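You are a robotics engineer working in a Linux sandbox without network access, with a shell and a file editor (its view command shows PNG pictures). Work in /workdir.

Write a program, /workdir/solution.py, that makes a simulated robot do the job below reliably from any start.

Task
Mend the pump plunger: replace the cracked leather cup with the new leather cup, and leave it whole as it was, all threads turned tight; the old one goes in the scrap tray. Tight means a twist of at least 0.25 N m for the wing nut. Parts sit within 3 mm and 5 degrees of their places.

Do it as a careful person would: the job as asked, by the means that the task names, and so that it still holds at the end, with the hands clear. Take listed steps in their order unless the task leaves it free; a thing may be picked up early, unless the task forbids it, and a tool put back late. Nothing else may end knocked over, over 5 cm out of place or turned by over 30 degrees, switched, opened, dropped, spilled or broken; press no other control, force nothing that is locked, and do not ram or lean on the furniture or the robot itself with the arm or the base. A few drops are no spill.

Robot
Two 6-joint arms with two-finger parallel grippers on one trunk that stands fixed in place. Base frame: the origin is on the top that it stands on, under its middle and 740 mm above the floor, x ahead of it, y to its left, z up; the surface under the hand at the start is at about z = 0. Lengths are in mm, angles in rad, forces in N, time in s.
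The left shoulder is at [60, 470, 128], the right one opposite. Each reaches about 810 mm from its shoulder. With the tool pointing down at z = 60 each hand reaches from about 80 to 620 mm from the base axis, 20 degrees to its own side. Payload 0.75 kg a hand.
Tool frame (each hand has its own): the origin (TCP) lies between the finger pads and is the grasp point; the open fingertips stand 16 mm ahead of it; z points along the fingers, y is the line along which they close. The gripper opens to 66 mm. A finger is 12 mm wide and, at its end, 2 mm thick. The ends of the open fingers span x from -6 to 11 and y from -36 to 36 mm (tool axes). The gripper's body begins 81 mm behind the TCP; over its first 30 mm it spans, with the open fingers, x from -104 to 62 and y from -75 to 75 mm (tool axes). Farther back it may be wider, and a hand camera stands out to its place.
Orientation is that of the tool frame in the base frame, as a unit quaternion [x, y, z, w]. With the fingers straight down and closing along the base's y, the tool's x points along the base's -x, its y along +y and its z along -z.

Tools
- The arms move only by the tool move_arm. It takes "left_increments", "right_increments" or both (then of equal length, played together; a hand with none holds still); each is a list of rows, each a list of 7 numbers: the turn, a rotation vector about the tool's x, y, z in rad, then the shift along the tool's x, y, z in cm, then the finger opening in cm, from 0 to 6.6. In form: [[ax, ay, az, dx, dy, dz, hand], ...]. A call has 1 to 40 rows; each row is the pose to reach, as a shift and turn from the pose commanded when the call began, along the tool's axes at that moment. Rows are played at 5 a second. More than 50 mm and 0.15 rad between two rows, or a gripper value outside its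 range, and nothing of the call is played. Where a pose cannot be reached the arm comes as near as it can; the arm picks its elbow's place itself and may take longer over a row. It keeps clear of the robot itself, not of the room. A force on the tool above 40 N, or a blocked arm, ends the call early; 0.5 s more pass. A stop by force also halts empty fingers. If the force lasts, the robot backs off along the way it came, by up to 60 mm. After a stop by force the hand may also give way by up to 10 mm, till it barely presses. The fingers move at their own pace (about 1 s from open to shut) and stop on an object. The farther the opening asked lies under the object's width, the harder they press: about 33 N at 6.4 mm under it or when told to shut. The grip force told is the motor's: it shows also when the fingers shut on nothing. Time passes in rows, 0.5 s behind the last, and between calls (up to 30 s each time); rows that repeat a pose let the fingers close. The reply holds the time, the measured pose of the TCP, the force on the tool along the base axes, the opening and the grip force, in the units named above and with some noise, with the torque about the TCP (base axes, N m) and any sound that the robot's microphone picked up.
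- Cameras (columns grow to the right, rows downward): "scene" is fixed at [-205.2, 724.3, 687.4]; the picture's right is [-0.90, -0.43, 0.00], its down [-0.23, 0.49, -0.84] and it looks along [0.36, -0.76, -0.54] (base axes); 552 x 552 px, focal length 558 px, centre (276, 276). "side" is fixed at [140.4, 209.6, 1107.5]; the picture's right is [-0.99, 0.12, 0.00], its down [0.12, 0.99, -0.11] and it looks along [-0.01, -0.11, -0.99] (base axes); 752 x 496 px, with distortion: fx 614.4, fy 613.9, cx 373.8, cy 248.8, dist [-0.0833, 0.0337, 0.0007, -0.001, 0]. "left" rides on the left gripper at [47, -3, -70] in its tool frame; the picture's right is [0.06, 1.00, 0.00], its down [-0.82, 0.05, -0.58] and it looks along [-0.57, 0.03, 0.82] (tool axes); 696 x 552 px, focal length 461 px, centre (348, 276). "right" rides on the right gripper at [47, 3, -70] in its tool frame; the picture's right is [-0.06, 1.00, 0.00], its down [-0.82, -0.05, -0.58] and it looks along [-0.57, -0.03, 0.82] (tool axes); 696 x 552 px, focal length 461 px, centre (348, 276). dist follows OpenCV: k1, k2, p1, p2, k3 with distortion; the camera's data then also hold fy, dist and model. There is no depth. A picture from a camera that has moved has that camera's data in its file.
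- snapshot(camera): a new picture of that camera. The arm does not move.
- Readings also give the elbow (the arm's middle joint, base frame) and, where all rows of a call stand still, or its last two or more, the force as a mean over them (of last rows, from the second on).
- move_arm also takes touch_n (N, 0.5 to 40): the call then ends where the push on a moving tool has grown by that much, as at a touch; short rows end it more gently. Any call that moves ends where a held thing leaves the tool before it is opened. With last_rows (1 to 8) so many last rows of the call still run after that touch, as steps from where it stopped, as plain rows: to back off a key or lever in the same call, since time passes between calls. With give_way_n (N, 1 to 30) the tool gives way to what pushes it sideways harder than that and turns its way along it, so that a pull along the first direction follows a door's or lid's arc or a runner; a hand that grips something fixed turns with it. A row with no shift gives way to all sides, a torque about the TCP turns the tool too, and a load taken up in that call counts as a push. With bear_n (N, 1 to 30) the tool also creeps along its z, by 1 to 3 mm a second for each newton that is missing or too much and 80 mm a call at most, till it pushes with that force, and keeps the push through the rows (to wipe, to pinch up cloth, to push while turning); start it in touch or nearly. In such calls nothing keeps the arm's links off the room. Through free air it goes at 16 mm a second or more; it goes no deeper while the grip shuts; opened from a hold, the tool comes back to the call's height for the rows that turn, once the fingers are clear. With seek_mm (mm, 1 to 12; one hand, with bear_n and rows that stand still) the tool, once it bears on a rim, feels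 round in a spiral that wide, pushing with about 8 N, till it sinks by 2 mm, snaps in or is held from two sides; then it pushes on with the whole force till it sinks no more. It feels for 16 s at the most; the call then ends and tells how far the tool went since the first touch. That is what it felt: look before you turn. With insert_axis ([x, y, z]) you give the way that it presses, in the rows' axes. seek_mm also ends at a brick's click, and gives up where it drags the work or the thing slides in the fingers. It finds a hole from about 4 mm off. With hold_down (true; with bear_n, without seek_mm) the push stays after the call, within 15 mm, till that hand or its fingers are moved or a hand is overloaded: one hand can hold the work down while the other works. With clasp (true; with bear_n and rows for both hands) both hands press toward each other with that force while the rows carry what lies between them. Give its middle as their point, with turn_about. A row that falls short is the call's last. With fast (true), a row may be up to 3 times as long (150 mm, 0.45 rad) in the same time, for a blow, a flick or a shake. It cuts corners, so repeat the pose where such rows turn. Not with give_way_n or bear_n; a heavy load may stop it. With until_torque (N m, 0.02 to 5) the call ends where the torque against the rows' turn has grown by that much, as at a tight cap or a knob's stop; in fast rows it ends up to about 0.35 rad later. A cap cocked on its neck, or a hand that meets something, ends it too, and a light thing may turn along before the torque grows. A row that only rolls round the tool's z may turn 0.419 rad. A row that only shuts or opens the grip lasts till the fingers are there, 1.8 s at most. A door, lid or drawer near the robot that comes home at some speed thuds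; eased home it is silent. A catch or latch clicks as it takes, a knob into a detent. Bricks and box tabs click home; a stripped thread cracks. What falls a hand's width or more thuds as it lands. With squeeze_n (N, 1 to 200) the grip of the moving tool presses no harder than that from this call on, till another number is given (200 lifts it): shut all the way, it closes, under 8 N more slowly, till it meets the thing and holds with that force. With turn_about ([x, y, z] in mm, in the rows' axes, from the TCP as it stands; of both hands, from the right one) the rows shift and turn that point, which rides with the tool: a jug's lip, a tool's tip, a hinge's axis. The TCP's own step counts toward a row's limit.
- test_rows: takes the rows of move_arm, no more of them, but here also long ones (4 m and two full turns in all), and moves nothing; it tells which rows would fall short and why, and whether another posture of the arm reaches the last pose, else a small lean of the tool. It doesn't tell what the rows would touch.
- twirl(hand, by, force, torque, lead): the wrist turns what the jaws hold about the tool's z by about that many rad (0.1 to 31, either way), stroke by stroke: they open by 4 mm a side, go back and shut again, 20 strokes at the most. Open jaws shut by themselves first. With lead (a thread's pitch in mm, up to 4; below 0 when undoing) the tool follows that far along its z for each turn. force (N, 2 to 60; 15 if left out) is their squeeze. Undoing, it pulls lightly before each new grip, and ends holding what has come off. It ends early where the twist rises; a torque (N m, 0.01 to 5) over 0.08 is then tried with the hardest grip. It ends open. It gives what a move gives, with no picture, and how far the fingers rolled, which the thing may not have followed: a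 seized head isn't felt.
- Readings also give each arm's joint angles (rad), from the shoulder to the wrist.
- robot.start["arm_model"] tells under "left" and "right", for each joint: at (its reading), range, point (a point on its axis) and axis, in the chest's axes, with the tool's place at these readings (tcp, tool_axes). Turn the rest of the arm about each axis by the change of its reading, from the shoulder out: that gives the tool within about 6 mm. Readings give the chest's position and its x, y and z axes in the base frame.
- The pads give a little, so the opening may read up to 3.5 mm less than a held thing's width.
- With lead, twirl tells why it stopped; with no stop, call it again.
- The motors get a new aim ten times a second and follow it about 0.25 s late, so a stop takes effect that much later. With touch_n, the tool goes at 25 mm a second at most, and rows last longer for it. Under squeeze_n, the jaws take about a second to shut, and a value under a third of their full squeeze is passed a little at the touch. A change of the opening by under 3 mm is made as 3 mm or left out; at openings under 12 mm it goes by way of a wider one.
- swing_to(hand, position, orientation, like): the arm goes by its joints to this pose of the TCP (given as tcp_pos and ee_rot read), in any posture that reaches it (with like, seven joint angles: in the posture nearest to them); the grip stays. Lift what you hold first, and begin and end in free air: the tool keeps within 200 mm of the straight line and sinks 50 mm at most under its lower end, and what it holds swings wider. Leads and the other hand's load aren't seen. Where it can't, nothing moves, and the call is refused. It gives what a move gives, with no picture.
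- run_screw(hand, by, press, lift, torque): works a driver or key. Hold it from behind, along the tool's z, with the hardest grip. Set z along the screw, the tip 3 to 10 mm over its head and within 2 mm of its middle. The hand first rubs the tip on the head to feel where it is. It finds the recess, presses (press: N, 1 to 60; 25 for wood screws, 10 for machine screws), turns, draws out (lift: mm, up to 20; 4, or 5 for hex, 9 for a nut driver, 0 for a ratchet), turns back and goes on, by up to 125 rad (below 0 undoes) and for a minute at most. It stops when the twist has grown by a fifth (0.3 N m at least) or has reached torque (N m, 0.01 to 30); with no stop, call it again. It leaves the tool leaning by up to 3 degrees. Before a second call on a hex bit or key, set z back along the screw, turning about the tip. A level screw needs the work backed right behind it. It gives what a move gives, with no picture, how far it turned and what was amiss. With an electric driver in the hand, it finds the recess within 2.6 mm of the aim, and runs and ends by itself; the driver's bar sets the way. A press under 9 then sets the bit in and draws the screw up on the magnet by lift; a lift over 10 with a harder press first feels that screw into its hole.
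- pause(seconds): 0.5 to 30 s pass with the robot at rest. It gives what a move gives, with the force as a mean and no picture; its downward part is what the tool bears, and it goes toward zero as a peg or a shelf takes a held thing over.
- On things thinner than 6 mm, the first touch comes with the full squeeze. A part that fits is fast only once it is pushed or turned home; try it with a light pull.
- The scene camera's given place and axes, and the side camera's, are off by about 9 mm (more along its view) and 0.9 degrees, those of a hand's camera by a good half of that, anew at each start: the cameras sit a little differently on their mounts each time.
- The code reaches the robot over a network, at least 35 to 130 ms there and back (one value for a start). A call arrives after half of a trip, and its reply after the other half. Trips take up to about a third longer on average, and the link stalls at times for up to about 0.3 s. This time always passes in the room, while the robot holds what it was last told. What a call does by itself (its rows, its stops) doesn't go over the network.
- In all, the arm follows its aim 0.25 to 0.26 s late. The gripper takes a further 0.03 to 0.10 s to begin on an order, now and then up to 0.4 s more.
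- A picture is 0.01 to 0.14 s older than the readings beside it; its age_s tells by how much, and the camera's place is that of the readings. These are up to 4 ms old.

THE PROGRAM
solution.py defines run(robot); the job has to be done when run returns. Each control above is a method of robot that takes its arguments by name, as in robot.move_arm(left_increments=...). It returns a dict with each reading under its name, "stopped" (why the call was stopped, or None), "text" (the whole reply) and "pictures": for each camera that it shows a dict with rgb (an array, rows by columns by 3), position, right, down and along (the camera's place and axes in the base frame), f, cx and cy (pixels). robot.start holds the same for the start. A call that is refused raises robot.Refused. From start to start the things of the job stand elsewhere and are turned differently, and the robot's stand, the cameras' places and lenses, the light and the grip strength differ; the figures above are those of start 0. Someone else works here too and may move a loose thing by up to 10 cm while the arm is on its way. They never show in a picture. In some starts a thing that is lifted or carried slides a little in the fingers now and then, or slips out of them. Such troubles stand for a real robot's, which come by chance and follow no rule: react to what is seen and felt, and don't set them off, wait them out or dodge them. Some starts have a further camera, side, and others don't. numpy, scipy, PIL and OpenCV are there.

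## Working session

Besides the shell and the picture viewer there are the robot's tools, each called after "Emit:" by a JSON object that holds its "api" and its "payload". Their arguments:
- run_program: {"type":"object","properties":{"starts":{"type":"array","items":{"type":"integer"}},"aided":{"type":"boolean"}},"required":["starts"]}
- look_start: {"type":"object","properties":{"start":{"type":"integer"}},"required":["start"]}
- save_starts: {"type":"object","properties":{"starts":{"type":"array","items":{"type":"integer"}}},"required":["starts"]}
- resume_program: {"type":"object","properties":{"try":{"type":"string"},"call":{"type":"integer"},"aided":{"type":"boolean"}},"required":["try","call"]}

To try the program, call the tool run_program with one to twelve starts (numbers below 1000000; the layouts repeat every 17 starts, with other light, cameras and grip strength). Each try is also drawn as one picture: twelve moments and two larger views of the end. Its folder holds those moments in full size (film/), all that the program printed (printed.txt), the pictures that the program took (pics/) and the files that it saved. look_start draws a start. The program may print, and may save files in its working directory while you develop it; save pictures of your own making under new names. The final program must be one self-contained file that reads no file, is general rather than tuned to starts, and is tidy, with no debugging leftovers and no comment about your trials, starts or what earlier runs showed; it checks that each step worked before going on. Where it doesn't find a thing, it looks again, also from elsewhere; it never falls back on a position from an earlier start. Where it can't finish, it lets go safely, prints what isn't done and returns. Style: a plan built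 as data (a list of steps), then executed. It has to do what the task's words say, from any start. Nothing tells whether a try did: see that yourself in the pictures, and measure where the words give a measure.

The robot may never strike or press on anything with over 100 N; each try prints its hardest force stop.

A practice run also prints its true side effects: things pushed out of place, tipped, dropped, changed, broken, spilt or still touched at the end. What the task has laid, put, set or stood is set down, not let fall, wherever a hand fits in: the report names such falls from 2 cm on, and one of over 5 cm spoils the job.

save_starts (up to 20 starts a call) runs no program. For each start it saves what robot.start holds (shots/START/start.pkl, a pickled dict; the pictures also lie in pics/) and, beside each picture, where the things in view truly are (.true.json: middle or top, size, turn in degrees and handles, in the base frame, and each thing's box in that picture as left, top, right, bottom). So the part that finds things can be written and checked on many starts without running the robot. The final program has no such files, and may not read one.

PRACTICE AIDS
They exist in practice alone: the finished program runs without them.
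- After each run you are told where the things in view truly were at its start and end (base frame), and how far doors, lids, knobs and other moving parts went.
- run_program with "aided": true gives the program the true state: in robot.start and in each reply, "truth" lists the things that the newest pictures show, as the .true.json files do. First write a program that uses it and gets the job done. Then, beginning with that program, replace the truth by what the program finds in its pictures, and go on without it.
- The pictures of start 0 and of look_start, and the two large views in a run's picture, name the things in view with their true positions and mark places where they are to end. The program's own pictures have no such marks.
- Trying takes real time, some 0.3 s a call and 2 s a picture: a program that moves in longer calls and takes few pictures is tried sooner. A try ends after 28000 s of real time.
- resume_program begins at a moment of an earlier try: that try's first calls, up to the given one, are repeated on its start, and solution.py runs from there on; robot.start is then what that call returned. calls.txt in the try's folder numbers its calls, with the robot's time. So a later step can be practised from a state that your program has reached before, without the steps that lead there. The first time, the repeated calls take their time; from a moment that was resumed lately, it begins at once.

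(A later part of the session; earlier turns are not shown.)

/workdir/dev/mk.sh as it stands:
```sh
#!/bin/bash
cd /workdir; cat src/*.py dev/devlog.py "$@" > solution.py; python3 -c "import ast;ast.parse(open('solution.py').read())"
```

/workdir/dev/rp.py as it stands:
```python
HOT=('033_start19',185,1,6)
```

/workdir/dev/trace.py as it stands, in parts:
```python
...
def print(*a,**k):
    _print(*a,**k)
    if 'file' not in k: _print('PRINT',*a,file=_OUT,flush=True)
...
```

```bash
cd /workdir; cmp solution.py <(cat src/*.py) && echo same; ls runs/041_start1014/pics | wc -l; ls runs/041_start1014/pics | head -60 | tr '\n' ' '; sed -n 60,100p runs/041_start1014/calls.txt | tr '\n' ';'
```

```text
same
676
000_left.json 000_left.png 000_right.json 000_right.png 000_scene.json 000_scene.png 000_side.json 000_side.png 003_right.json 003_right.png 007_right.json 007_right.png 011_right.json 011_right.png 012_scene.json 012_scene.png 013_side.json 013_side.png 016_right.json 016_right.png 020_right.json 020_right.png 026_left.json 026_left.png 029_left.json 029_left.png 033_left.json 033_left.png 036_left.json 036_left.png 1001_right.json 1001_right.png 1004_right.json 1004_right.png 1007_right.json 1007_right.png 1008_scene.json 1008_scene.png 1009_side.json 1009_side.png 1012_right.json 1012_right.png 1015_right.json 1015_right.png 1018_right.json 1018_right.png 1021_right.json 1021_right.png 1024_right.json 1024_right.png 1029_left.json 1029_left.png 1032_left.json 1032_left.png 1035_left.json 1035_left.png 1038_left.json 1038_left.png 1041_left.json 1041_left.png 60 84.1 s move_arm;61 85.5 s move_arm;62 88.0 s move_arm;63 90.2 s move_arm;64 92.4 s move_arm;65 93.4 s move_arm;66 94.8 s move_arm;67 97.0 s move_arm;68 98.6 s move_arm;69 100.9 s move_arm;70 102.3 s move_arm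;71 104.5 s move_arm;72 106.5 s move_arm;73 108.7 s move_arm;74 109.5 s move_arm;75 110.9 s move_arm;76 113.1 s move_arm;77 114.9 s move_arm;78 117.1 s move_arm;79 118.5 s move_arm;80 120.7 s move_arm;81 122.1 s move_arm;82 124.3 s move_arm;83 125.1 s move_arm;84 126.5 s move_arm;85 128.7 s move_arm;86 130.5 s move_arm;87 132.7 s move_arm;88 133.5 s move_arm;89 134.9 s move_arm;90 137.1 s move_arm;91 138.9 s move_arm;92 141.1 s move_arm;93 141.9 s move_arm;94 142.7 s move_arm;95 143.5 s move_arm;96 144.9 s move_arm;97 147.1 s move_arm;98 148.5 s move_arm;99 150.8 s move_arm;100 151.6 s move_arm;
```

View /workdir/runs/041_start1014/film.png

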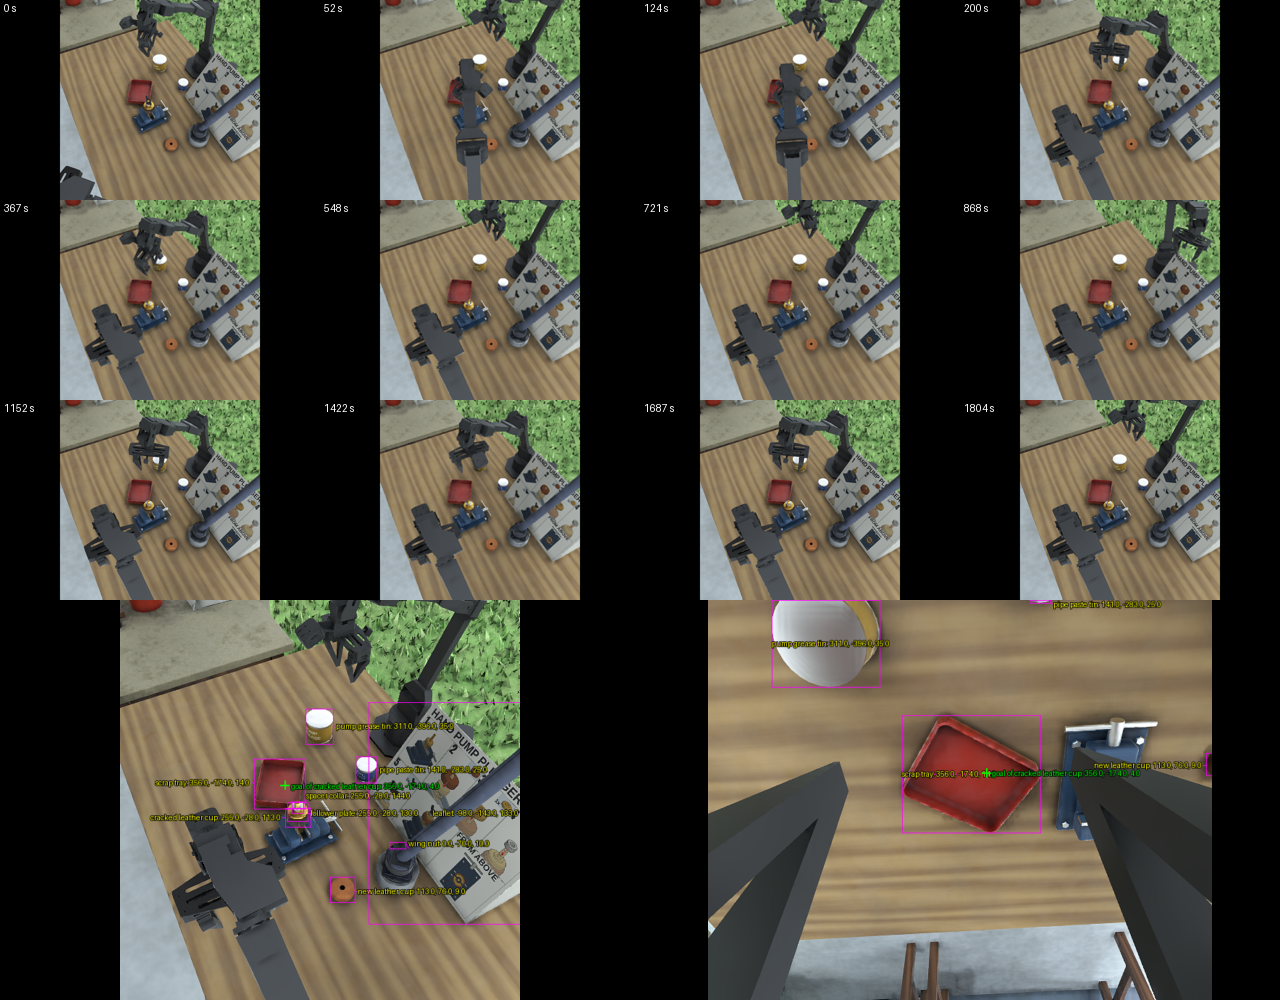

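View /workdir/runs/041_start1023/film.png

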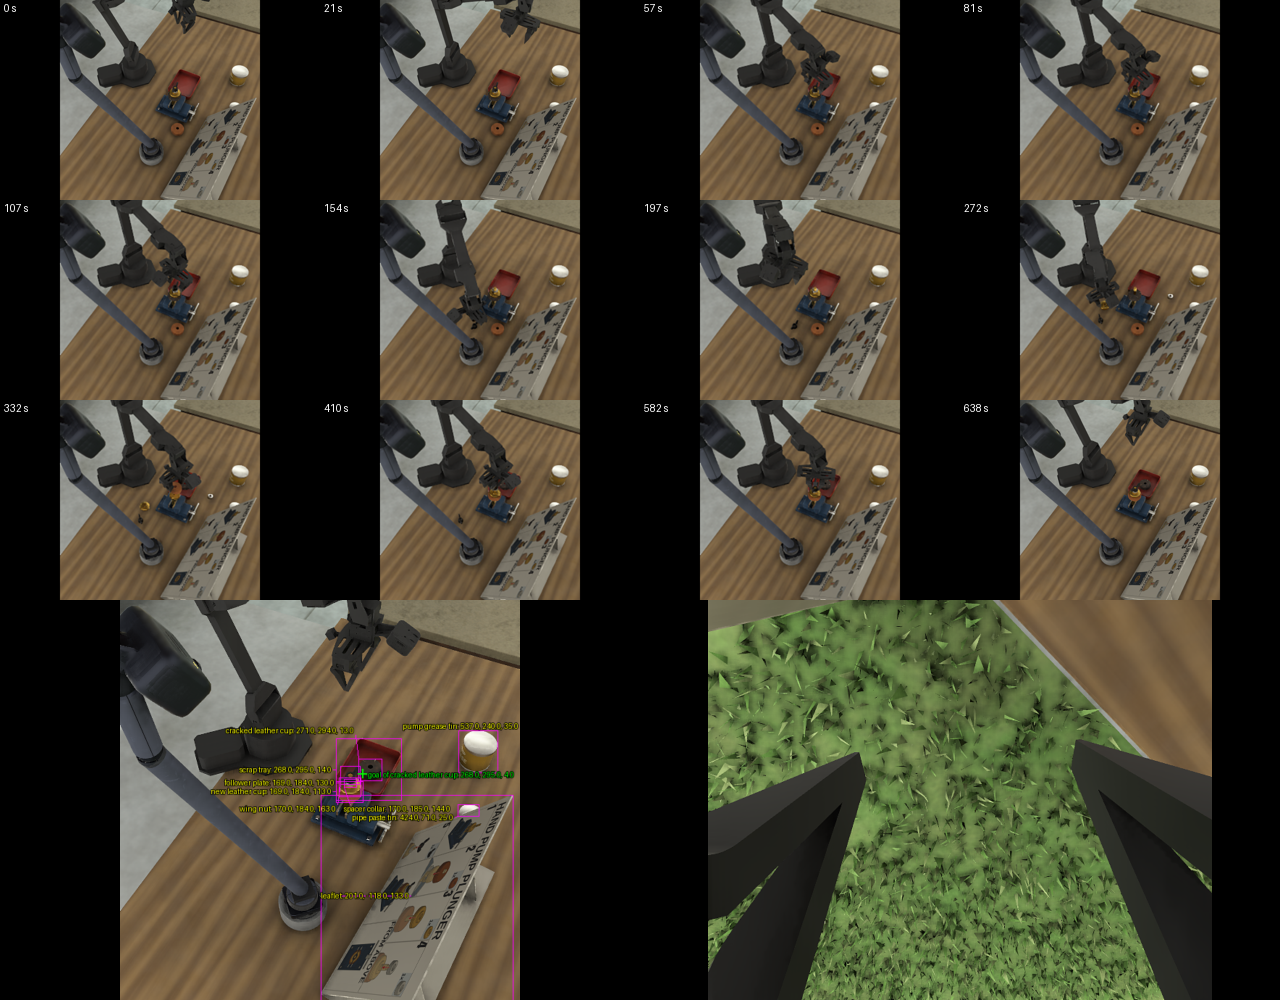

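```bash
cd /workdir; sed -n 100,125p runs/041_start1014/calls.txt | tr '\n' ';'; cp solution.py old/solution_final041.py; cat > dev/peek.py <<'E'
def run(robot):
    r=robot.start
    print('\n'.join(l for l in r['text'].split('\n') if not l.startswith(('right','chest'))))
    print([(t['name'],t['centre'],t['tilt']) for t in r.get('truth') or [] if 'nut' in t['name']])
E
```

```text
100 151.6 s move_arm;101 152.6 s move_arm;102 153.4 s move_arm;103 154.8 s move_arm;104 156.9 s move_arm;105 158.8 s move_arm;106 161.1 s move_arm;107 161.8 s move_arm;108 163.4 s move_arm;109 165.7 s move_arm;110 167.1 s move_arm;111 169.3 s move_arm;112 170.8 s move_arm;113 171.0 s test_rows;114 173.8 s move_arm;115 173.9 s snapshot;116 174.3 s test_rows;117 178.5 s move_arm;118 178.7 s test_rows;119 185.9 s move_arm;120 186.0 s snapshot;121 186.2 s test_rows;122 189.4 s move_arm;123 189.5 s snapshot;124 189.8 s test_rows;125 193.0 s move_arm;
```

```bash
cd /workdir; echo "CAP=122" > dev/rp.py; dev/mk.sh dev/trace.py dev/rp.py
```

```text
(no output)
```

Emit:
{"api": "run_program", "payload": {"starts": [1014], "aided": true}}

```text
start 1014: the program ran to its end; ended at 184 s after 122 calls; force stops 0; side effects: none; picture: runs/042_start1014/film.png
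truly, at the start (base frame, mm): new leather cup middle [113.0, 76.0, 9.0], turned -123.0 degrees; follower plate middle [255.0, -28.0, 130.0], turned 135.0 degrees; spacer collar middle [255.0, -28.0, 144.0], turned 135.0 degrees; wing nut middle [255.0, -28.0, 163.0], turned 135.0 degrees; cracked leather cup middle [255.0, -28.0, 113.0], turned 135.0 degrees; scrap top [356.0, -174.0, 4.0], turned 101.0 degrees; scrap tray middle [356.0, -174.0, 14.0], turned 101.0 degrees; pipe paste tin middle [141.0, -283.0, 25.0], turned 155.0 degrees; pump grease tin middle [311.0, -396.0, 35.0], turned 155.0 degrees
truly, at the end (base frame, mm): new leather cup middle [113.0, 76.0, 9.0], turned -123.0 degrees; follower plate middle [255.0, -28.0, 130.0], turned 135.0 degrees; spacer collar middle [255.0, -28.0, 144.0], turned 135.0 degrees; wing nut middle [214.0, 114.0, 13.0], turned -60.0 degrees; cracked leather cup middle [255.0, -28.0, 113.0], turned 135.0 degrees; scrap top [356.0, -174.0, 4.0], turned 101.0 degrees; scrap tray middle [356.0, -174.0, 14.0], turned 101.0 degrees; pipe paste tin middle [141.0, -283.0, 25.0], turned 155.0 degrees; leaflet middle [-98.0, -143.0, 133.0], turned 134.0 degrees; pump grease tin middle [311.0, -396.0, 35.0], turned 155.0 degrees
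dev cap reached
```

```bash
cd /workdir; cp old/solution_final041.py solution.py; d=$(ls -d runs/*_start1014 | tail -1); echo $d; tail -32 $d/out.txt | cut -c1-190
```

```text
runs/042_start1014
#80-81 spin [-3.14] -> None rod+[ -0.   -0.5 172.5] roll -2.32 F[ 2. -5.  2.] Mz 0.04 op 65.5 
#79-82 regrip [L, -0.39, 155.88] -> None rod+[  1.    0.1 174.9] roll -2.34 F[-4. 11. -4.] Mz -0.03 op 65.5 
#82-83 grip [L, wing nut, [18.50, 24.50]] -> None rod+[  1.1   0.2 174.7] roll -2.34 F[-5. 12.  0.] Mz 0.01 op 21.2 
#83-84 spin [3.14] -> None rod+[ -0.    0.6 175.7] roll 0.79 F[-6. 13. -0.] Mz -0.06 op 21.2 
#85-86 spin [-3.13] -> None rod+[  1.3  -0.5 174.9] roll -2.33 F[-1.  2.  0.] Mz 0.05 op 65.9 
#84-86 regrip [L, -0.39, 156.76] -> None rod+[  1.3  -0.5 174.9] roll -2.33 F[-1.  2.  0.] Mz 0.05 op 65.9 
#86-87 grip [L, wing nut, [18.50, 24.50]] -> None rod+[  1.8   0.1 174.9] roll -2.33 F[-5. 11. -0.] Mz -0.01 op 21.2 
#87-88 spin [3.14] -> None rod+[ -0.2   0.9 175.8] roll 0.80 F[-1.  3.  8.] Mz -0.07 op 21.2 
#89-90 spin [-3.14] -> None rod+[  0.5  -1.3 171.6] roll -2.33 F[1. 2. 0.] Mz 0.00 op 65.9 
#88-92 regrip [L, -0.39, 157.63] -> None rod+[ -0.3   0.4 179.2] roll -2.33 F[-4.  9. -2.] Mz -0.02 op 65.9 
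#92-93 grip [L, wing nut, [18.50, 24.50]] -> None rod+[  0.5   0.4 177.2] roll -2.33 F[-4. 12. -0.] Mz 0.02 op 21.2 
#93-94 spin [3.14] -> None rod+[  0.7   0.8 177.9] roll 0.81 F[ 3. -6.  9.] Mz -0.07 op 21.2 
#95-96 spin [-3.14] -> None rod+[  1.2  -1.2 177.7] roll -2.32 F[-2.  6. -2.] Mz -0.01 op 65.5 
#94-99 regrip [L, -0.39, 158.51] -> None rod+[ -1.4  -0.8 180.8] roll -2.33 F[ 2. -5.  3.] Mz -0.01 op 65.5 
#99-100 grip [L, wing nut, [18.50, 24.50]] -> None rod+[  0.4   0.7 180.5] roll -2.33 F[-1.  2.  0.] Mz -0.04 op 20.5 
#100-101 spin [3.14] -> None rod+[  0.3   0.6 180.7] roll 0.81 F[-0.  3.  0.] Mz 0.01 op 20.5 
#101-102 thread_holds [L] -> False rod+[  0.5  -0.5 187.6] roll 0.81 F[-4. 12. -4.] Mz 0.01 op 20.5 
#102-103 lift [L, wing nut, Fit([253.5 -23.9 167.6] yaw 135 tilt 0.0 sh 0.00)] -> None rod+[  0.1  -2.1 219.4] roll 0.81 F[ 1. -3. -1.] Mz -0.01 op 20.5 Fit([-0. -0. 20.] yaw 23 tilt 179.8 s
=== #103 lay the wing nut aside t=157.3
#103-103 parking [[L], [253.01 -23.44   0.  ]] -> [210. 120.   0.]  
#104   route left via [155.  25. 220.] to [210. 120.  62.] roll 0.52 lean -0.00 gaps 14..14..30 stretch 0.67
#105 hover Pose([210. 120.  20.] yaw 143 lean -0.00) rank 0 gap 30
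#106-106 sight_hold [view] -> None [211.3 121.2  60.8] roll 0.53 F[ 0. -0.  2.] Mz 0.04 op 20.5 Fit([-0.4 -0.2 22. ] yaw 24 tilt 179.7 sh 0.99) TRUE [214.0, 114.0] z40.0 yaw -60.0 tilt 1
#111 spot wing nut 0.26 -> Fit([211.6 120.6  -0.7] yaw 120 tilt 0.0 sh 0.76)  TRUE [214.0, 114.0] z0.0 yaw -60.0 tilt 0 | others []
#103-111 set_down [L, [210. 120.   0.]] -> view [211.9 121.2  67.3] roll 0.53 F[ 1. -0. -4.] Mz -0.03 op 65.9 
=== #111 lay the collar aside t=168.3
#111-111 able [[253.01 -23.44 185.  ]] -> [R, L]  
#112   route left via [221. 211. 325.] to [230. 300. 325.] roll 0.00 lean 0.00 gaps 34..34..56 stretch 0.77
#111-113 park [L] -> None [225.5 300.6 331.6] roll 0.01 F[ 3. -4.  4.] Mz 0.05 op 65.9 
#114   route right via [ 238. -168.  326.] to [249. -33. 212.] roll 0.00 lean 0.00 gaps 54..7..7 stretch 0.92
#116   cal right n 6 pts 83/83 med 0.42 moved [ 0.3   0.19 -0.45]  [-0.3   0.06  0.01  2.17 -0.63 -2.91]
PRINT dev cap reached
```

```bash
cd /workdir; cp dev/peek.py solution.py
```

```text
(no output)
```

Emit:
{"api": "resume_program", "payload": {"try": "041_start1014", "call": 110, "aided": true}}

```text
start 1014: the program ran to its end; ended at 167 s after 0 calls; force stops 0; side effects: pl nut is still touched; picture: runs/043_start1014/film.png
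truly, at the start (base frame, mm): new leather cup middle [113.0, 76.0, 9.0], turned -123.0 degrees; follower plate middle [255.0, -28.0, 130.0], turned 135.0 degrees; spacer collar middle [255.0, -28.0, 144.0], turned 135.0 degrees; wing nut middle [255.0, -28.0, 163.0], turned 135.0 degrees; cracked leather cup middle [255.0, -28.0, 113.0], turned 135.0 degrees; scrap top [356.0, -174.0, 4.0], turned 101.0 degrees; scrap tray middle [356.0, -174.0, 14.0], turned 101.0 degrees; pipe paste tin middle [141.0, -283.0, 25.0], turned 155.0 degrees; pump grease tin middle [311.0, -396.0, 35.0], turned 155.0 degrees
truly, at the end (base frame, mm): new leather cup middle [113.0, 76.0, 9.0], turned -123.0 degrees; follower plate middle [255.0, -28.0, 130.0], turned 135.0 degrees; spacer collar middle [255.0, -28.0, 144.0], turned 135.0 degrees; wing nut middle [255.0, -29.0, 178.0], turned -46.0 degrees; cracked leather cup middle [255.0, -28.0, 113.0], turned 135.0 degrees; scrap top [356.0, -174.0, 4.0], turned 101.0 degrees; scrap tray middle [356.0, -174.0, 14.0], turned 101.0 degrees; pipe paste tin middle [141.0, -283.0, 25.0], turned 155.0 degrees; pump grease tin middle [311.0, -396.0, 35.0], turned 155.0 degrees; leaflet middle [-98.0, -143.0, 133.0], turned 134.0 degrees
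clock: 167.1
left_tcp_pos: [255.5, -30.0, 188.2]
left_ee_rot: [0.19, 0.982, 0.013, 0.011]
left_ft_force: [-4.8, 11.6, -4.8]
left_moment: [-0.15, -0.04, 0.02]
left_opening: 19.8
left_grasp_force: 29.8
left_joint angles: [1.21, 0.77, 0.0, 0.511, -0.033, 1.873, 0.819]
left_elbow: [149.3, 235.1, 302.1]
left joints allow a turn about the tool's z of: [3.84, -2.094]
[('wing nut', [255.0, -29.0, 178.0], 1)]
```

Emit:
{"api": "resume_program", "payload": {"try": "041_start1014", "call": 111, "aided": true}}

```text
start 1014: the program ran to its end; ended at 169 s after 0 calls; force stops 0; side effects: none; picture: runs/044_start1014/film.png
truly, at the start (base frame, mm): new leather cup middle [113.0, 76.0, 9.0], turned -123.0 degrees; follower plate middle [255.0, -28.0, 130.0], turned 135.0 degrees; spacer collar middle [255.0, -28.0, 144.0], turned 135.0 degrees; wing nut middle [255.0, -28.0, 163.0], turned 135.0 degrees; cracked leather cup middle [255.0, -28.0, 113.0], turned 135.0 degrees; scrap top [356.0, -174.0, 4.0], turned 101.0 degrees; scrap tray middle [356.0, -174.0, 14.0], turned 101.0 degrees; pipe paste tin middle [141.0, -283.0, 25.0], turned 155.0 degrees; pump grease tin middle [311.0, -396.0, 35.0], turned 155.0 degrees
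truly, at the end (base frame, mm): new leather cup middle [113.0, 76.0, 9.0], turned -123.0 degrees; follower plate middle [255.0, -28.0, 130.0], turned 135.0 degrees; spacer collar middle [255.0, -28.0, 144.0], turned 135.0 degrees; wing nut middle [0.0, -70.0, 10.0], turned 166.0 degrees; cracked leather cup middle [255.0, -28.0, 113.0], turned 135.0 degrees; scrap top [356.0, -174.0, 4.0], turned 101.0 degrees; scrap tray middle [356.0, -174.0, 14.0], turned 101.0 degrees; pipe paste tin middle [141.0, -283.0, 25.0], turned 155.0 degrees; pump grease tin middle [311.0, -396.0, 35.0], turned 155.0 degrees; leaflet middle [-98.0, -143.0, 133.0], turned 134.0 degrees
clock: 169.3
left_tcp_pos: [254.4, -31.6, 208.6]
left_ee_rot: [0.19, 0.982, -0.001, 0.016]
left_ft_force: [3.0, -8.9, 2.9]
left_moment: [0.15, 0.02, 0.04]
left_opening: 0.0
left_grasp_force: 23.3
left_joint angles: [1.21, 0.803, 0.0, 0.377, -0.026, 1.944, 0.819]
left_elbow: [151.3, 229.1, 294.1]
left joints allow a turn about the tool's z of: [3.84, -2.094]
heard: thud
stopped in row 4 (left hand): the held thing left the tool; the commanded pose is now the measured one
[('wing nut', [0.0, -70.0, 10.0], 100)]
```

```bash
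cd /workdir; cp old/solution_final041.py solution.py
```

```text
(no output)
```

```bash
cd /workdir; awk '{d=$2-p; p=$2; if(NR>270 && NR<335) printf "%s:%.1f%s ", $1,d,($4=="move_arm"?"":substr($4,1,2))}' runs/041_start1023/calls.txt; echo; ls runs/041_start1023/pics | grep png | awk -F_ '$1>270 && $1<340' | tr '\n' ' '; cat dev/pm.py
```

```text
271:0.1sn 272:0.6te 273:4.6 274:0.1sn 275:1.6 276:0.8 277:0.8 278:0.9 279:1.6 280:1.4 281:2.0 282:0.3te 283:8.6 284:1.0 285:0.1sn 286:1.7 287:0.8 288:0.9 289:0.8 290:0.8 291:0.8 292:0.8 293:0.8 294:0.9 295:2.0 296:16.8 297:1.8 298:1.6 299:1.0 300:0.2te 301:4.0 302:0.1sn 303:0.6te 304:1.7 305:0.1sn 306:4.9 307:1.0 308:0.8 309:1.6 310:1.4 311:2.2 312:1.4 313:2.2 314:0.9 315:1.4 316:2.2 317:1.4 318:2.2 319:0.8 320:1.4 321:2.2 322:1.5 323:2.3 324:1.4 325:2.2 326:1.4 327:2.2 328:0.9 329:1.4 330:2.2 331:1.4 332:2.2 333:0.8 334:1.5 
280_left.png 283_left.png 293_left.png 311_left.png 314_left.png 326_left.png """pm.py run cols scale [crop=l,t,r,b] calls... -> v/m.png (pictures of a run by call number)"""
import sys, pickle, cv2, numpy as np
run,cols,scale=sys.argv[1],int(sys.argv[2]),float(sys.argv[3]); a=sys.argv[4:]; crop=None
if a and a[0].startswith('crop='): crop=tuple(map(int,a[0][5:].split(',')));a=a[1:]
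rec=pickle.load(open('/workdir/runs/%s/rec.pkl'%run,'rb'))
snaps=[i for i,r in enumerate(rec) if r[0]=='snapshot']
if not a: print(snaps); sys.exit()
want=[]
for s in a:
    if '-' in s: lo,hi=map(int,s.split('-')); want+=[i for i in snaps if lo<=i<=hi]
    else: want.append(int(s))
ims=[]
for i in want:
    for k,p in rec[i][2]['pictures'].items():
        im=cv2.imdecode(p['rgb'],1)[...,::-1]
        if crop: im=im[crop[1]:crop[3],crop[0]:crop[2]]
        im=cv2.resize(np.ascontiguousarray(im),None,fx=scale,fy=scale,interpolation=cv2.INTER_AREA if scale<1 else cv2.INTER_CUBIC)
        cv2.putText(im,'%d %s'%(i,k),(3,14),0,.5,(0,255,255),1); ims.append(im)
h=max(i.shape[0] for i in ims);w=max(i.shape[1] for i in ims)
W=np.zeros((h*-(-len(ims)//cols),w*cols,3),np.uint8)
for j,im in enumerate(ims): W[h*(j//cols):h*(j//cols)+im.shape[0],w*(j%cols):w*(j%cols)+im.shape[1]]=im
cv2.imwrite('/workdir/v/m.png',W)
```

```bash
cd /workdir; cat > dev/peek.py <<'E'
def run(robot):
    r=robot.start
    print(' | '.join(l for l in r['text'].split('\n') if not l.startswith(('right','chest','left_elbow','left joints'))))
    print([(t['name'],t['centre'],t['foot_top_z'],t['yaw'],t['tilt']) for t in r.get('truth') or [] if 'nut' in t['name']])
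E
cp dev/peek.py solution.py
```

```text
(no output)
```

Emit:
{"api": "resume_program", "payload": {"try": "041_start1023", "call": 294, "aided": true}}

```text
start 1023: the program ran to its end; ended at 450 s after 0 calls; force stops 0; side effects: pl nut is still touched; picture: runs/045_start1023/film.png
truly, at the start (base frame, mm): new leather cup middle [144.0, 72.0, 9.0], turned 70.0 degrees; follower plate middle [170.0, 184.0, 130.0], turned -135.0 degrees; spacer collar middle [170.0, 184.0, 144.0], turned -135.0 degrees; wing nut middle [170.0, 184.0, 163.0], turned -135.0 degrees; cracked leather cup middle [170.0, 184.0, 113.0], turned -135.0 degrees; scrap top [268.0, 295.0, 4.0], turned -136.0 degrees; scrap tray middle [268.0, 295.0, 14.0], turned -136.0 degrees; pump grease tin middle [537.0, 240.0, 35.0], turned -115.0 degrees; leaflet middle [201.0, -118.0, 133.0], turned -140.0 degrees
truly, at the end (base frame, mm): new leather cup middle [169.0, 184.0, 113.0], turned 139.0 degrees; follower plate middle [169.0, 184.0, 130.0], turned -135.0 degrees; spacer collar middle [170.0, 185.0, 144.0], turned -134.0 degrees; wing nut middle [169.0, 184.0, 177.0], turned 45.0 degrees; cracked leather cup middle [271.0, 294.0, 13.0], turned -92.0 degrees; scrap top [268.0, 295.0, 4.0], turned -136.0 degrees; scrap tray middle [268.0, 295.0, 14.0], turned -136.0 degrees; leaflet middle [201.0, -118.0, 133.0], turned -140.0 degrees; pipe paste tin middle [424.0, 71.0, 25.0], turned -115.0 degrees; pump grease tin middle [537.0, 240.0, 35.0], turned -115.0 degrees
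clock: 450.1 | left_tcp_pos: [172.0, 190.0, 187.7] | left_ee_rot: [-0.175, 0.984, 0.014, -0.011] | left_ft_force: [0.4, -1.5, 0.2] | left_moment: [0.18, 0.1, 0.01] | left_opening: 20.0 | left_grasp_force: 26.8 | left_joint angles: [1.18, -0.159, 0.0, 1.885, 0.016, 1.447, 1.529]
[('wing nut', [169.0, 184.0, 177.0], [163.0, 191.0], 45.0, 1)]
```

Emit:
{"api": "resume_program", "payload": {"try": "041_start1023", "call": 295, "aided": true}}

```text
start 1023: the program ran to its end; ended at 452 s after 0 calls; force stops 0; side effects: pl nut is still touched; picture: runs/046_start1023/film.png
truly, at the start (base frame, mm): new leather cup middle [144.0, 72.0, 9.0], turned 70.0 degrees; follower plate middle [170.0, 184.0, 130.0], turned -135.0 degrees; spacer collar middle [170.0, 184.0, 144.0], turned -135.0 degrees; wing nut middle [170.0, 184.0, 163.0], turned -135.0 degrees; cracked leather cup middle [170.0, 184.0, 113.0], turned -135.0 degrees; scrap top [268.0, 295.0, 4.0], turned -136.0 degrees; scrap tray middle [268.0, 295.0, 14.0], turned -136.0 degrees; pump grease tin middle [537.0, 240.0, 35.0], turned -115.0 degrees; leaflet middle [201.0, -118.0, 133.0], turned -140.0 degrees
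truly, at the end (base frame, mm): new leather cup middle [169.0, 184.0, 113.0], turned 139.0 degrees; follower plate middle [169.0, 184.0, 130.0], turned -135.0 degrees; spacer collar middle [170.0, 185.0, 144.0], turned -134.0 degrees; wing nut middle [170.0, 184.0, 173.0], turned 45.0 degrees; cracked leather cup middle [271.0, 294.0, 13.0], turned -92.0 degrees; scrap top [268.0, 295.0, 4.0], turned -136.0 degrees; scrap tray middle [268.0, 295.0, 14.0], turned -136.0 degrees; leaflet middle [201.0, -118.0, 133.0], turned -140.0 degrees; pipe paste tin middle [424.0, 71.0, 25.0], turned -115.0 degrees; pump grease tin middle [537.0, 240.0, 35.0], turned -115.0 degrees
clock: 452.1 | left_tcp_pos: [172.4, 189.8, 184.3] | left_ee_rot: [-0.177, 0.984, 0.005, -0.009] | left_ft_force: [0.2, 2.8, 20.7] | left_moment: [0.3, 0.22, -0.06] | left_opening: 19.9 | left_grasp_force: 26.8 | left_joint angles: [1.178, -0.168, 0.0, 1.906, 0.016, 1.417, 1.532]
[('wing nut', [170.0, 184.0, 173.0], [160.0, 186.0], 45.0, 0)]
```

Emit:
{"api": "resume_program", "payload": {"try": "041_start1023", "call": 296, "aided": true}}

```text
start 1023: the program ran to its end; ended at 469 s after 0 calls; force stops 0; side effects: pl nut is still touched; picture: runs/047_start1023/film.png
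truly, at the start (base frame, mm): new leather cup middle [144.0, 72.0, 9.0], turned 70.0 degrees; follower plate middle [170.0, 184.0, 130.0], turned -135.0 degrees; spacer collar middle [170.0, 184.0, 144.0], turned -135.0 degrees; wing nut middle [170.0, 184.0, 163.0], turned -135.0 degrees; cracked leather cup middle [170.0, 184.0, 113.0], turned -135.0 degrees; scrap top [268.0, 295.0, 4.0], turned -136.0 degrees; scrap tray middle [268.0, 295.0, 14.0], turned -136.0 degrees; pump grease tin middle [537.0, 240.0, 35.0], turned -115.0 degrees; leaflet middle [201.0, -118.0, 133.0], turned -140.0 degrees
truly, at the end (base frame, mm): new leather cup middle [169.0, 184.0, 113.0], turned 139.0 degrees; follower plate middle [169.0, 184.0, 130.0], turned -135.0 degrees; spacer collar middle [170.0, 185.0, 144.0], turned -134.0 degrees; wing nut middle [170.0, 184.0, 173.0], turned 46.0 degrees; cracked leather cup middle [271.0, 294.0, 13.0], turned -92.0 degrees; scrap top [268.0, 295.0, 4.0], turned -136.0 degrees; scrap tray middle [268.0, 295.0, 14.0], turned -136.0 degrees; leaflet middle [201.0, -118.0, 133.0], turned -140.0 degrees; pipe paste tin middle [424.0, 71.0, 25.0], turned -115.0 degrees; pump grease tin middle [537.0, 240.0, 35.0], turned -115.0 degrees
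clock: 468.9 | left_tcp_pos: [172.5, 189.9, 183.8] | left_ee_rot: [-0.194, 0.981, 0.002, -0.009] | left_ft_force: [4.2, -11.7, 10.0] | left_mean force: [0.08, 0.17, 10.7] | left_moment: [0.18, 0.01, -0.01] | left_opening: 20.1 | left_grasp_force: 26.6 | left_joint angles: [1.178, -0.173, 0.0, 1.911, 0.017, 1.408, 1.566] | the left tool went since the first touch: [-0.1, 0.2, -0.4]
[('wing nut', [170.0, 184.0, 173.0], [160.0, 186.0], 46.0, 0)]
```

Emit:
{"api": "resume_program", "payload": {"try": "041_start1023", "call": 297, "aided": true}}

```text
start 1023: the program ran to its end; ended at 471 s after 0 calls; force stops 0; side effects: none; picture: runs/048_start1023/film.png
truly, at the start (base frame, mm): new leather cup middle [144.0, 72.0, 9.0], turned 70.0 degrees; follower plate middle [170.0, 184.0, 130.0], turned -135.0 degrees; spacer collar middle [170.0, 184.0, 144.0], turned -135.0 degrees; wing nut middle [170.0, 184.0, 163.0], turned -135.0 degrees; cracked leather cup middle [170.0, 184.0, 113.0], turned -135.0 degrees; scrap top [268.0, 295.0, 4.0], turned -136.0 degrees; scrap tray middle [268.0, 295.0, 14.0], turned -136.0 degrees; pump grease tin middle [537.0, 240.0, 35.0], turned -115.0 degrees; leaflet middle [201.0, -118.0, 133.0], turned -140.0 degrees
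truly, at the end (base frame, mm): new leather cup middle [169.0, 184.0, 113.0], turned 139.0 degrees; follower plate middle [169.0, 184.0, 130.0], turned -135.0 degrees; spacer collar middle [170.0, 185.0, 144.0], turned -134.0 degrees; wing nut middle [170.0, 184.0, 173.0], turned 39.0 degrees; cracked leather cup middle [271.0, 294.0, 13.0], turned -92.0 degrees; scrap top [268.0, 295.0, 4.0], turned -136.0 degrees; scrap tray middle [268.0, 295.0, 14.0], turned -136.0 degrees; leaflet middle [201.0, -118.0, 133.0], turned -140.0 degrees; pipe paste tin middle [424.0, 71.0, 25.0], turned -115.0 degrees; pump grease tin middle [537.0, 240.0, 35.0], turned -115.0 degrees
clock: 470.7 | left_tcp_pos: [171.4, 194.2, 203.4] | left_ee_rot: [-0.194, 0.981, 0.03, -0.012] | left_ft_force: [-0.2, 0.8, -0.4] | left_moment: [-0.04, 0.03, 0.0] | left_opening: 0.0 | left_grasp_force: 21.0 | left_joint angles: [1.178, -0.159, 0.0, 1.834, 0.012, 1.529, 1.567] | stopped in row 4 (left hand): the held thing left the tool; the commanded pose is now the measured one
[('wing nut', [170.0, 184.0, 173.0], [160.0, 186.0], 39.0, 0)]
```

```bash
cd /workdir; cp old/solution_final041.py solution.py
```

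```text
(no output)
```

```bash
cd /workdir; cmp solution.py <(cat src/*.py) && echo same
```

```text
same
```

Emit:
{"api": "run_program", "payload": {"starts": [1024,1025,1026,1027,1028,1029,1030,1031,1032,1033,1034,1035]}}

```text
start 1024: the program ran to its end; ended at 586 s after 422 calls; force stops 0; side effects: none; picture: runs/049_start1024/film.png
truly, at the start (base frame, mm): new leather cup middle [95.0, 64.0, 9.0], turned -125.0 degrees; follower plate middle [184.0, -28.0, 130.0], turned 135.0 degrees; spacer collar middle [184.0, -28.0, 144.0], turned 135.0 degrees; wing nut middle [184.0, -28.0, 163.0], turned 135.0 degrees; cracked leather cup middle [184.0, -28.0, 113.0], turned 135.0 degrees; scrap top [343.0, -11.0, 4.0], turned 104.0 degrees; scrap tray middle [343.0, -11.0, 14.0], turned 104.0 degrees; pipe paste tin middle [71.0, -283.0, 25.0], turned 155.0 degrees; pump grease tin middle [240.0, -396.0, 35.0], turned 155.0 degrees
truly, at the end (base frame, mm): new leather cup middle [184.0, -28.0, 113.0], turned -122.0 degrees; follower plate middle [184.0, -28.0, 130.0], turned 142.0 degrees; spacer collar middle [184.0, -29.0, 144.0], turned -172.0 degrees; wing nut middle [184.0, -28.0, 163.0], turned 144.0 degrees; cracked leather cup middle [341.0, -9.0, 13.0], turned 105.0 degrees; scrap top [343.0, -11.0, 4.0], turned 104.0 degrees; pump grease tin middle [240.0, -396.0, 35.0], turned 155.0 degrees; pipe paste tin middle [71.0, -283.0, 25.0], turned 155.0 degrees; scrap tray middle [343.0, -11.0, 14.0], turned 104.0 degrees
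Trying to lay the collar aside: the collar left the fingers.
The wing nut is tightened with 0.50 N m.
The plunger is mended.

start 1025: the program ran to its end; ended at 498 s after 349 calls; force stops 0; side effects: none; picture: runs/049_start1025/film.png
truly, at the start (base frame, mm): new leather cup middle [253.0, -188.0, 9.0], turned 72.0 degrees; follower plate middle [219.0, -64.0, 130.0], turned 135.0 degrees; spacer collar middle [219.0, -64.0, 144.0], turned 135.0 degrees; wing nut middle [219.0, -64.0, 163.0], turned 135.0 degrees; cracked leather cup middle [219.0, -64.0, 113.0], turned 135.0 degrees; scrap top [387.0, -88.0, 4.0], turned 165.0 degrees; pump grease tin middle [276.0, -431.0, 35.0], turned 155.0 degrees; pipe paste tin middle [106.0, -318.0, 25.0], turned 155.0 degrees; scrap tray middle [387.0, -88.0, 14.0], turned 165.0 degrees
truly, at the end (base frame, mm): new leather cup middle [219.0, -64.0, 113.0], turned -19.0 degrees; follower plate middle [219.0, -63.0, 130.0], turned 136.0 degrees; spacer collar middle [219.0, -64.0, 144.0], turned 136.0 degrees; wing nut middle [219.0, -64.0, 163.0], turned -31.0 degrees; cracked leather cup middle [382.0, -88.0, 13.0], turned 117.0 degrees; scrap top [387.0, -88.0, 4.0], turned 165.0 degrees; pump grease tin middle [276.0, -431.0, 35.0], turned 155.0 degrees; pipe paste tin middle [106.0, -318.0, 25.0], turned 155.0 degrees; scrap tray middle [387.0, -88.0, 14.0], turned 165.0 degrees
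The wing nut is tightened with 0.46 N m.
The plunger is mended.

start 1026: the program ran to its end; ended at 581 s after 398 calls; force stops 0; side effects: none; picture: runs/049_start1026/film.png
truly, at the start (base frame, mm): new leather cup middle [134.0, 239.0, 9.0], turned -130.0 degrees; follower plate middle [160.0, 100.0, 130.0], turned 90.0 degrees; spacer collar middle [160.0, 100.0, 144.0], turned 90.0 degrees; wing nut middle [160.0, 100.0, 163.0], turned 90.0 degrees; cracked leather cup middle [160.0, 100.0, 113.0], turned 90.0 degrees; scrap top [263.0, -130.0, 4.0], turned 52.0 degrees
truly, at the end (base frame, mm): new leather cup middle [160.0, 100.0, 113.0], turned -178.0 degrees; follower plate middle [159.0, 101.0, 130.0], turned 84.0 degrees; spacer collar middle [161.0, 100.0, 144.0], turned 84.0 degrees; wing nut middle [160.0, 100.0, 163.0], turned -167.0 degrees; cracked leather cup middle [262.0, -130.0, 13.0], turned 170.0 degrees; scrap top [263.0, -130.0, 4.0], turned 52.0 degrees; scrap tray middle [263.0, -130.0, 14.0], turned 52.0 degrees; pump grease tin middle [-60.0, -200.0, 35.0], turned 110.0 degrees
The wing nut is tightened with 0.48 N m.
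The plunger is mended.

start 1027: the program ran to its end; ended at 552 s after 398 calls; force stops 0; side effects: none; picture: runs/049_start1027/film.png
truly, at the start (base frame, mm): new leather cup middle [101.0, 184.0, 9.0], turned -39.0 degrees; follower plate middle [184.0, -28.0, 130.0], turned 135.0 degrees; spacer collar middle [184.0, -28.0, 144.0], turned 135.0 degrees; wing nut middle [184.0, -28.0, 163.0], turned 135.0 degrees; cracked leather cup middle [184.0, -28.0, 113.0], turned 135.0 degrees; scrap top [345.0, -232.0, 4.0], turned 113.0 degrees; scrap tray middle [345.0, -232.0, 14.0], turned 113.0 degrees; pump grease tin middle [240.0, -396.0, 35.0], turned 155.0 degrees; pipe paste tin middle [71.0, -283.0, 25.0], turned 155.0 degrees
truly, at the end (base frame, mm): new leather cup middle [185.0, -29.0, 113.0], turned -31.0 degrees; follower plate middle [184.0, -28.0, 130.0], turned -41.0 degrees; spacer collar middle [184.0, -28.0, 144.0], turned 139.0 degrees; wing nut middle [184.0, -28.0, 163.0], turned -14.0 degrees; cracked leather cup middle [350.0, -230.0, 13.0], turned 117.0 degrees; scrap top [345.0, -232.0, 4.0], turned 113.0 degrees; pump grease tin middle [240.0, -396.0, 35.0], turned 155.0 degrees; pipe paste tin middle [71.0, -283.0, 25.0], turned 155.0 degrees; scrap tray middle [345.0, -232.0, 14.0], turned 113.0 degrees
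The wing nut is tightened with 0.52 N m.
The plunger is mended.

start 1028: the program ran to its end; ended at 576 s after 391 calls; force stops 0; side effects: none; picture: runs/049_start1028/film.png
truly, at the start (base frame, mm): new leather cup middle [341.0, 15.0, 9.0], turned 102.0 degrees; follower plate middle [255.0, -99.0, 130.0], turned 135.0 degrees; spacer collar middle [255.0, -99.0, 144.0], turned 135.0 degrees; wing nut middle [255.0, -99.0, 163.0], turned 135.0 degrees; cracked leather cup middle [255.0, -99.0, 113.0], turned 135.0 degrees; scrap top [440.0, -185.0, 4.0], turned 151.0 degrees; pump grease tin middle [311.0, -467.0, 35.0], turned 155.0 degrees; pipe paste tin middle [141.0, -354.0, 25.0], turned 155.0 degrees; scrap tray middle [440.0, -185.0, 14.0], turned 151.0 degrees
truly, at the end (base frame, mm): new leather cup middle [255.0, -99.0, 113.0], turned 105.0 degrees; follower plate middle [254.0, -99.0, 130.0], turned 166.0 degrees; spacer collar middle [255.0, -98.0, 144.0], turned 130.0 degrees; wing nut middle [255.0, -99.0, 163.0], turned -22.0 degrees; cracked leather cup middle [440.0, -187.0, 13.0], turned 111.0 degrees; scrap top [440.0, -185.0, 4.0], turned 151.0 degrees; pipe paste tin middle [141.0, -354.0, 25.0], turned 155.0 degrees; pump grease tin middle [311.0, -467.0, 35.0], turned 155.0 degrees; scrap tray middle [440.0, -185.0, 14.0], turned 151.0 degrees
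The wing nut is tightened with 0.48 N m.
The plunger is mended.

start 1029: the program ran to its end; ended at 547 s after 399 calls; force stops 0; side effects: none; picture: runs/049_start1029/film.png
truly, at the start (base frame, mm): new leather cup middle [458.0, -53.0, 9.0], turned 63.0 degrees; follower plate middle [184.0, -42.0, 130.0], turned 45.0 degrees; spacer collar middle [184.0, -42.0, 144.0], turned 45.0 degrees; wing nut middle [184.0, -42.0, 163.0], turned 45.0 degrees; cracked leather cup middle [184.0, -42.0, 113.0], turned 45.0 degrees; scrap top [66.0, -196.0, 4.0], turned 64.0 degrees; leaflet middle [170.0, 238.0, 133.0], turned 38.0 degrees; scrap tray middle [66.0, -196.0, 14.0], turned 64.0 degrees
truly, at the end (base frame, mm): new leather cup middle [185.0, -43.0, 113.0], turned 89.0 degrees; follower plate middle [184.0, -42.0, 130.0], turned 51.0 degrees; spacer collar middle [184.0, -42.0, 144.0], turned 52.0 degrees; wing nut middle [184.0, -42.0, 163.0], turned 162.0 degrees; cracked leather cup middle [69.0, -202.0, 13.0], turned 105.0 degrees; scrap top [64.0, -199.0, 4.0], turned 64.0 degrees; leaflet middle [170.0, 238.0, 133.0], turned 38.0 degrees; scrap tray middle [64.0, -199.0, 14.0], turned 64.0 degrees
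Trying to lay the collar aside: the collar left the fingers.
The wing nut is tightened with 0.46 N m.
The plunger is mended.

start 1030: the program ran to its end; ended at 513 s after 366 calls; force stops 0; side effects: none; picture: runs/049_start1030/film.png
truly, at the start (base frame, mm): new leather cup middle [309.0, 31.0, 9.0], turned -127.0 degrees; follower plate middle [184.0, -42.0, 130.0], turned 45.0 degrees; spacer collar middle [184.0, -42.0, 144.0], turned 45.0 degrees; wing nut middle [184.0, -42.0, 163.0], turned 45.0 degrees; cracked leather cup middle [184.0, -42.0, 113.0], turned 45.0 degrees; scrap top [90.0, -226.0, 4.0], turned 55.0 degrees; leaflet middle [266.0, 323.0, 133.0], turned 41.0 degrees; scrap tray middle [90.0, -226.0, 14.0], turned 55.0 degrees
truly, at the end (base frame, mm): new leather cup middle [184.0, -42.0, 113.0], turned -118.0 degrees; follower plate middle [184.0, -42.0, 130.0], turned 51.0 degrees; spacer collar middle [185.0, -42.0, 144.0], turned 64.0 degrees; wing nut middle [184.0, -42.0, 163.0], turned -176.0 degrees; cracked leather cup middle [93.0, -225.0, 13.0], turned 85.0 degrees; scrap top [90.0, -226.0, 4.0], turned 55.0 degrees; leaflet middle [266.0, 323.0, 133.0], turned 41.0 degrees; scrap tray middle [90.0, -226.0, 14.0], turned 55.0 degrees
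The wing nut is tightened with 0.50 N m.
The plunger is mended.

start 1031: the program ran to its end; ended at 529 s after 351 calls; force stops 0; side effects: none; picture: runs/049_start1031/film.png
truly, at the start (base frame, mm): new leather cup middle [113.0, 76.0, 9.0], turned -123.0 degrees; follower plate middle [255.0, -28.0, 130.0], turned 135.0 degrees; spacer collar middle [255.0, -28.0, 144.0], turned 135.0 degrees; wing nut middle [255.0, -28.0, 163.0], turned 135.0 degrees; cracked leather cup middle [255.0, -28.0, 113.0], turned 135.0 degrees; scrap top [356.0, -174.0, 4.0], turned 101.0 degrees; scrap tray middle [356.0, -174.0, 14.0], turned 101.0 degrees; pipe paste tin middle [141.0, -283.0, 25.0], turned 155.0 degrees; pump grease tin middle [311.0, -396.0, 35.0], turned 155.0 degrees; leaflet middle [-98.0, -143.0, 133.0], turned 134.0 degrees
truly, at the end (base frame, mm): new leather cup middle [255.0, -29.0, 113.0], turned -111.0 degrees; follower plate middle [255.0, -28.0, 130.0], turned 133.0 degrees; spacer collar middle [255.0, -28.0, 144.0], turned 148.0 degrees; wing nut middle [255.0, -28.0, 163.0], turned 5.0 degrees; cracked leather cup middle [356.0, -172.0, 13.0], turned 99.0 degrees; scrap top [357.0, -175.0, 4.0], turned 101.0 degrees; pump grease tin middle [311.0, -396.0, 35.0], turned 155.0 degrees; pipe paste tin middle [141.0, -283.0, 25.0], turned 155.0 degrees; scrap tray middle [357.0, -175.0, 14.0], turned 101.0 degrees; leaflet middle [-98.0, -143.0, 133.0], turned 134.0 degrees
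The wing nut is tightened with 0.46 N m.
The plunger is mended.

start 1032: the program ran to its end; ended at 531 s after 377 calls; force stops 0; side effects: none; picture: runs/049_start1032/film.png
truly, at the start (base frame, mm): new leather cup middle [259.0, 164.0, 9.0], turned -46.0 degrees; follower plate middle [184.0, -28.0, 130.0], turned 135.0 degrees; spacer collar middle [184.0, -28.0, 144.0], turned 135.0 degrees; wing nut middle [184.0, -28.0, 163.0], turned 135.0 degrees; cracked leather cup middle [184.0, -28.0, 113.0], turned 135.0 degrees; scrap top [417.0, -66.0, 4.0], turned 144.0 degrees; scrap tray middle [417.0, -66.0, 14.0], turned 144.0 degrees; pipe paste tin middle [71.0, -283.0, 25.0], turned 155.0 degrees; pump grease tin middle [240.0, -396.0, 35.0], turned 155.0 degrees
truly, at the end (base frame, mm): new leather cup middle [184.0, -29.0, 113.0], turned -65.0 degrees; follower plate middle [184.0, -29.0, 130.0], turned 59.0 degrees; spacer collar middle [184.0, -28.0, 144.0], turned 142.0 degrees; wing nut middle [184.0, -28.0, 163.0], turned -5.0 degrees; cracked leather cup middle [412.0, -65.0, 13.0], turned 140.0 degrees; scrap top [417.0, -66.0, 4.0], turned 144.0 degrees; pump grease tin middle [240.0, -396.0, 35.0], turned 155.0 degrees; pipe paste tin middle [71.0, -283.0, 25.0], turned 155.0 degrees; scrap tray middle [417.0, -66.0, 14.0], turned 144.0 degrees
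The wing nut is tightened with 0.49 N m.
The plunger is mended.

start 1033: the program ran to its end; ended at 542 s after 374 calls; force stops 0; side effects: none; picture: runs/049_start1033/film.png
truly, at the start (base frame, mm): new leather cup middle [384.0, -306.0, 9.0], turned -121.0 degrees; follower plate middle [240.0, -255.0, 130.0], turned -45.0 degrees; spacer collar middle [240.0, -255.0, 144.0], turned -45.0 degrees; wing nut middle [240.0, -255.0, 163.0], turned -45.0 degrees; cracked leather cup middle [240.0, -255.0, 113.0], turned -45.0 degrees; scrap top [104.0, -140.0, 4.0], turned -33.0 degrees; leaflet middle [589.0, -224.0, 133.0], turned -59.0 degrees; scrap tray middle [104.0, -140.0, 14.0], turned -33.0 degrees
truly, at the end (base frame, mm): new leather cup middle [240.0, -255.0, 113.0], turned -79.0 degrees; follower plate middle [241.0, -254.0, 130.0], turned -56.0 degrees; spacer collar middle [241.0, -254.0, 144.0], turned -65.0 degrees; wing nut middle [240.0, -255.0, 163.0], turned 151.0 degrees; cracked leather cup middle [111.0, -139.0, 13.0], turned -15.0 degrees; scrap top [104.0, -140.0, 4.0], turned -33.0 degrees; scrap tray middle [104.0, -140.0, 14.0], turned -33.0 degrees; leaflet middle [589.0, -224.0, 133.0], turned -59.0 degrees; pipe paste tin middle [354.0, 0.0, 25.0], turned -25.0 degrees
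Trying to start the wing nut on its thread: the wing nut left the fingers.
The wing nut is tightened with 0.47 N m.
The plunger is mended.

start 1034: the program ran to its end; ended at 581 s after 407 calls; force stops 0; side effects: none; picture: runs/049_start1034/film.png
truly, at the start (base frame, mm): new leather cup middle [337.0, 23.0, 9.0], turned 149.0 degrees; follower plate middle [184.0, -42.0, 130.0], turned 45.0 degrees; spacer collar middle [184.0, -42.0, 144.0], turned 45.0 degrees; wing nut middle [184.0, -42.0, 163.0], turned 45.0 degrees; cracked leather cup middle [184.0, -42.0, 113.0], turned 45.0 degrees; scrap top [106.0, -244.0, 4.0], turned 85.0 degrees; leaflet middle [205.0, 251.0, 133.0], turned 31.0 degrees; scrap tray middle [106.0, -244.0, 14.0], turned 85.0 degrees
truly, at the end (base frame, mm): new leather cup middle [184.0, -43.0, 113.0], turned 162.0 degrees; follower plate middle [185.0, -42.0, 130.0], turned 78.0 degrees; spacer collar middle [184.0, -42.0, 144.0], turned 49.0 degrees; wing nut middle [184.0, -42.0, 163.0], turned 163.0 degrees; cracked leather cup middle [109.0, -244.0, 13.0], turned -12.0 degrees; scrap top [106.0, -244.0, 4.0], turned 85.0 degrees; leaflet middle [205.0, 251.0, 133.0], turned 31.0 degrees; scrap tray middle [106.0, -244.0, 14.0], turned 85.0 degrees
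The wing nut is tightened with 0.47 N m.
The plunger is mended.

start 1035: the program ran to its end; ended at 630 s after 395 calls; force stops 0; side effects: none; picture: runs/049_start1035/film.png
truly, at the start (base frame, mm): new leather cup middle [202.0, 96.0, 9.0], turned 10.0 degrees; follower plate middle [184.0, -28.0, 130.0], turned 135.0 degrees; spacer collar middle [184.0, -28.0, 144.0], turned 135.0 degrees; wing nut middle [184.0, -28.0, 163.0], turned 135.0 degrees; cracked leather cup middle [184.0, -28.0, 113.0], turned 135.0 degrees; scrap top [359.0, -87.0, 4.0], turned 131.0 degrees; scrap tray middle [359.0, -87.0, 14.0], turned 131.0 degrees; pipe paste tin middle [71.0, -283.0, 25.0], turned 155.0 degrees; pump grease tin middle [240.0, -396.0, 35.0], turned 155.0 degrees
truly, at the end (base frame, mm): new leather cup middle [184.0, -29.0, 113.0], turned -7.0 degrees; follower plate middle [184.0, -28.0, 130.0], turned 141.0 degrees; spacer collar middle [184.0, -27.0, 144.0], turned -57.0 degrees; wing nut middle [184.0, -28.0, 163.0], turned 13.0 degrees; cracked leather cup middle [357.0, -86.0, 13.0], turned 134.0 degrees; scrap top [359.0, -87.0, 4.0], turned 131.0 degrees; pump grease tin middle [240.0, -396.0, 35.0], turned 155.0 degrees; pipe paste tin middle [71.0, -283.0, 25.0], turned 155.0 degrees; scrap tray middle [359.0, -87.0, 14.0], turned 131.0 degrees
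Trying to lay the collar aside: the collar left the fingers.
Trying to lay the collar aside: the collar left the fingers.
The wing nut is tightened with 0.48 N m.
The plunger is mended.
```

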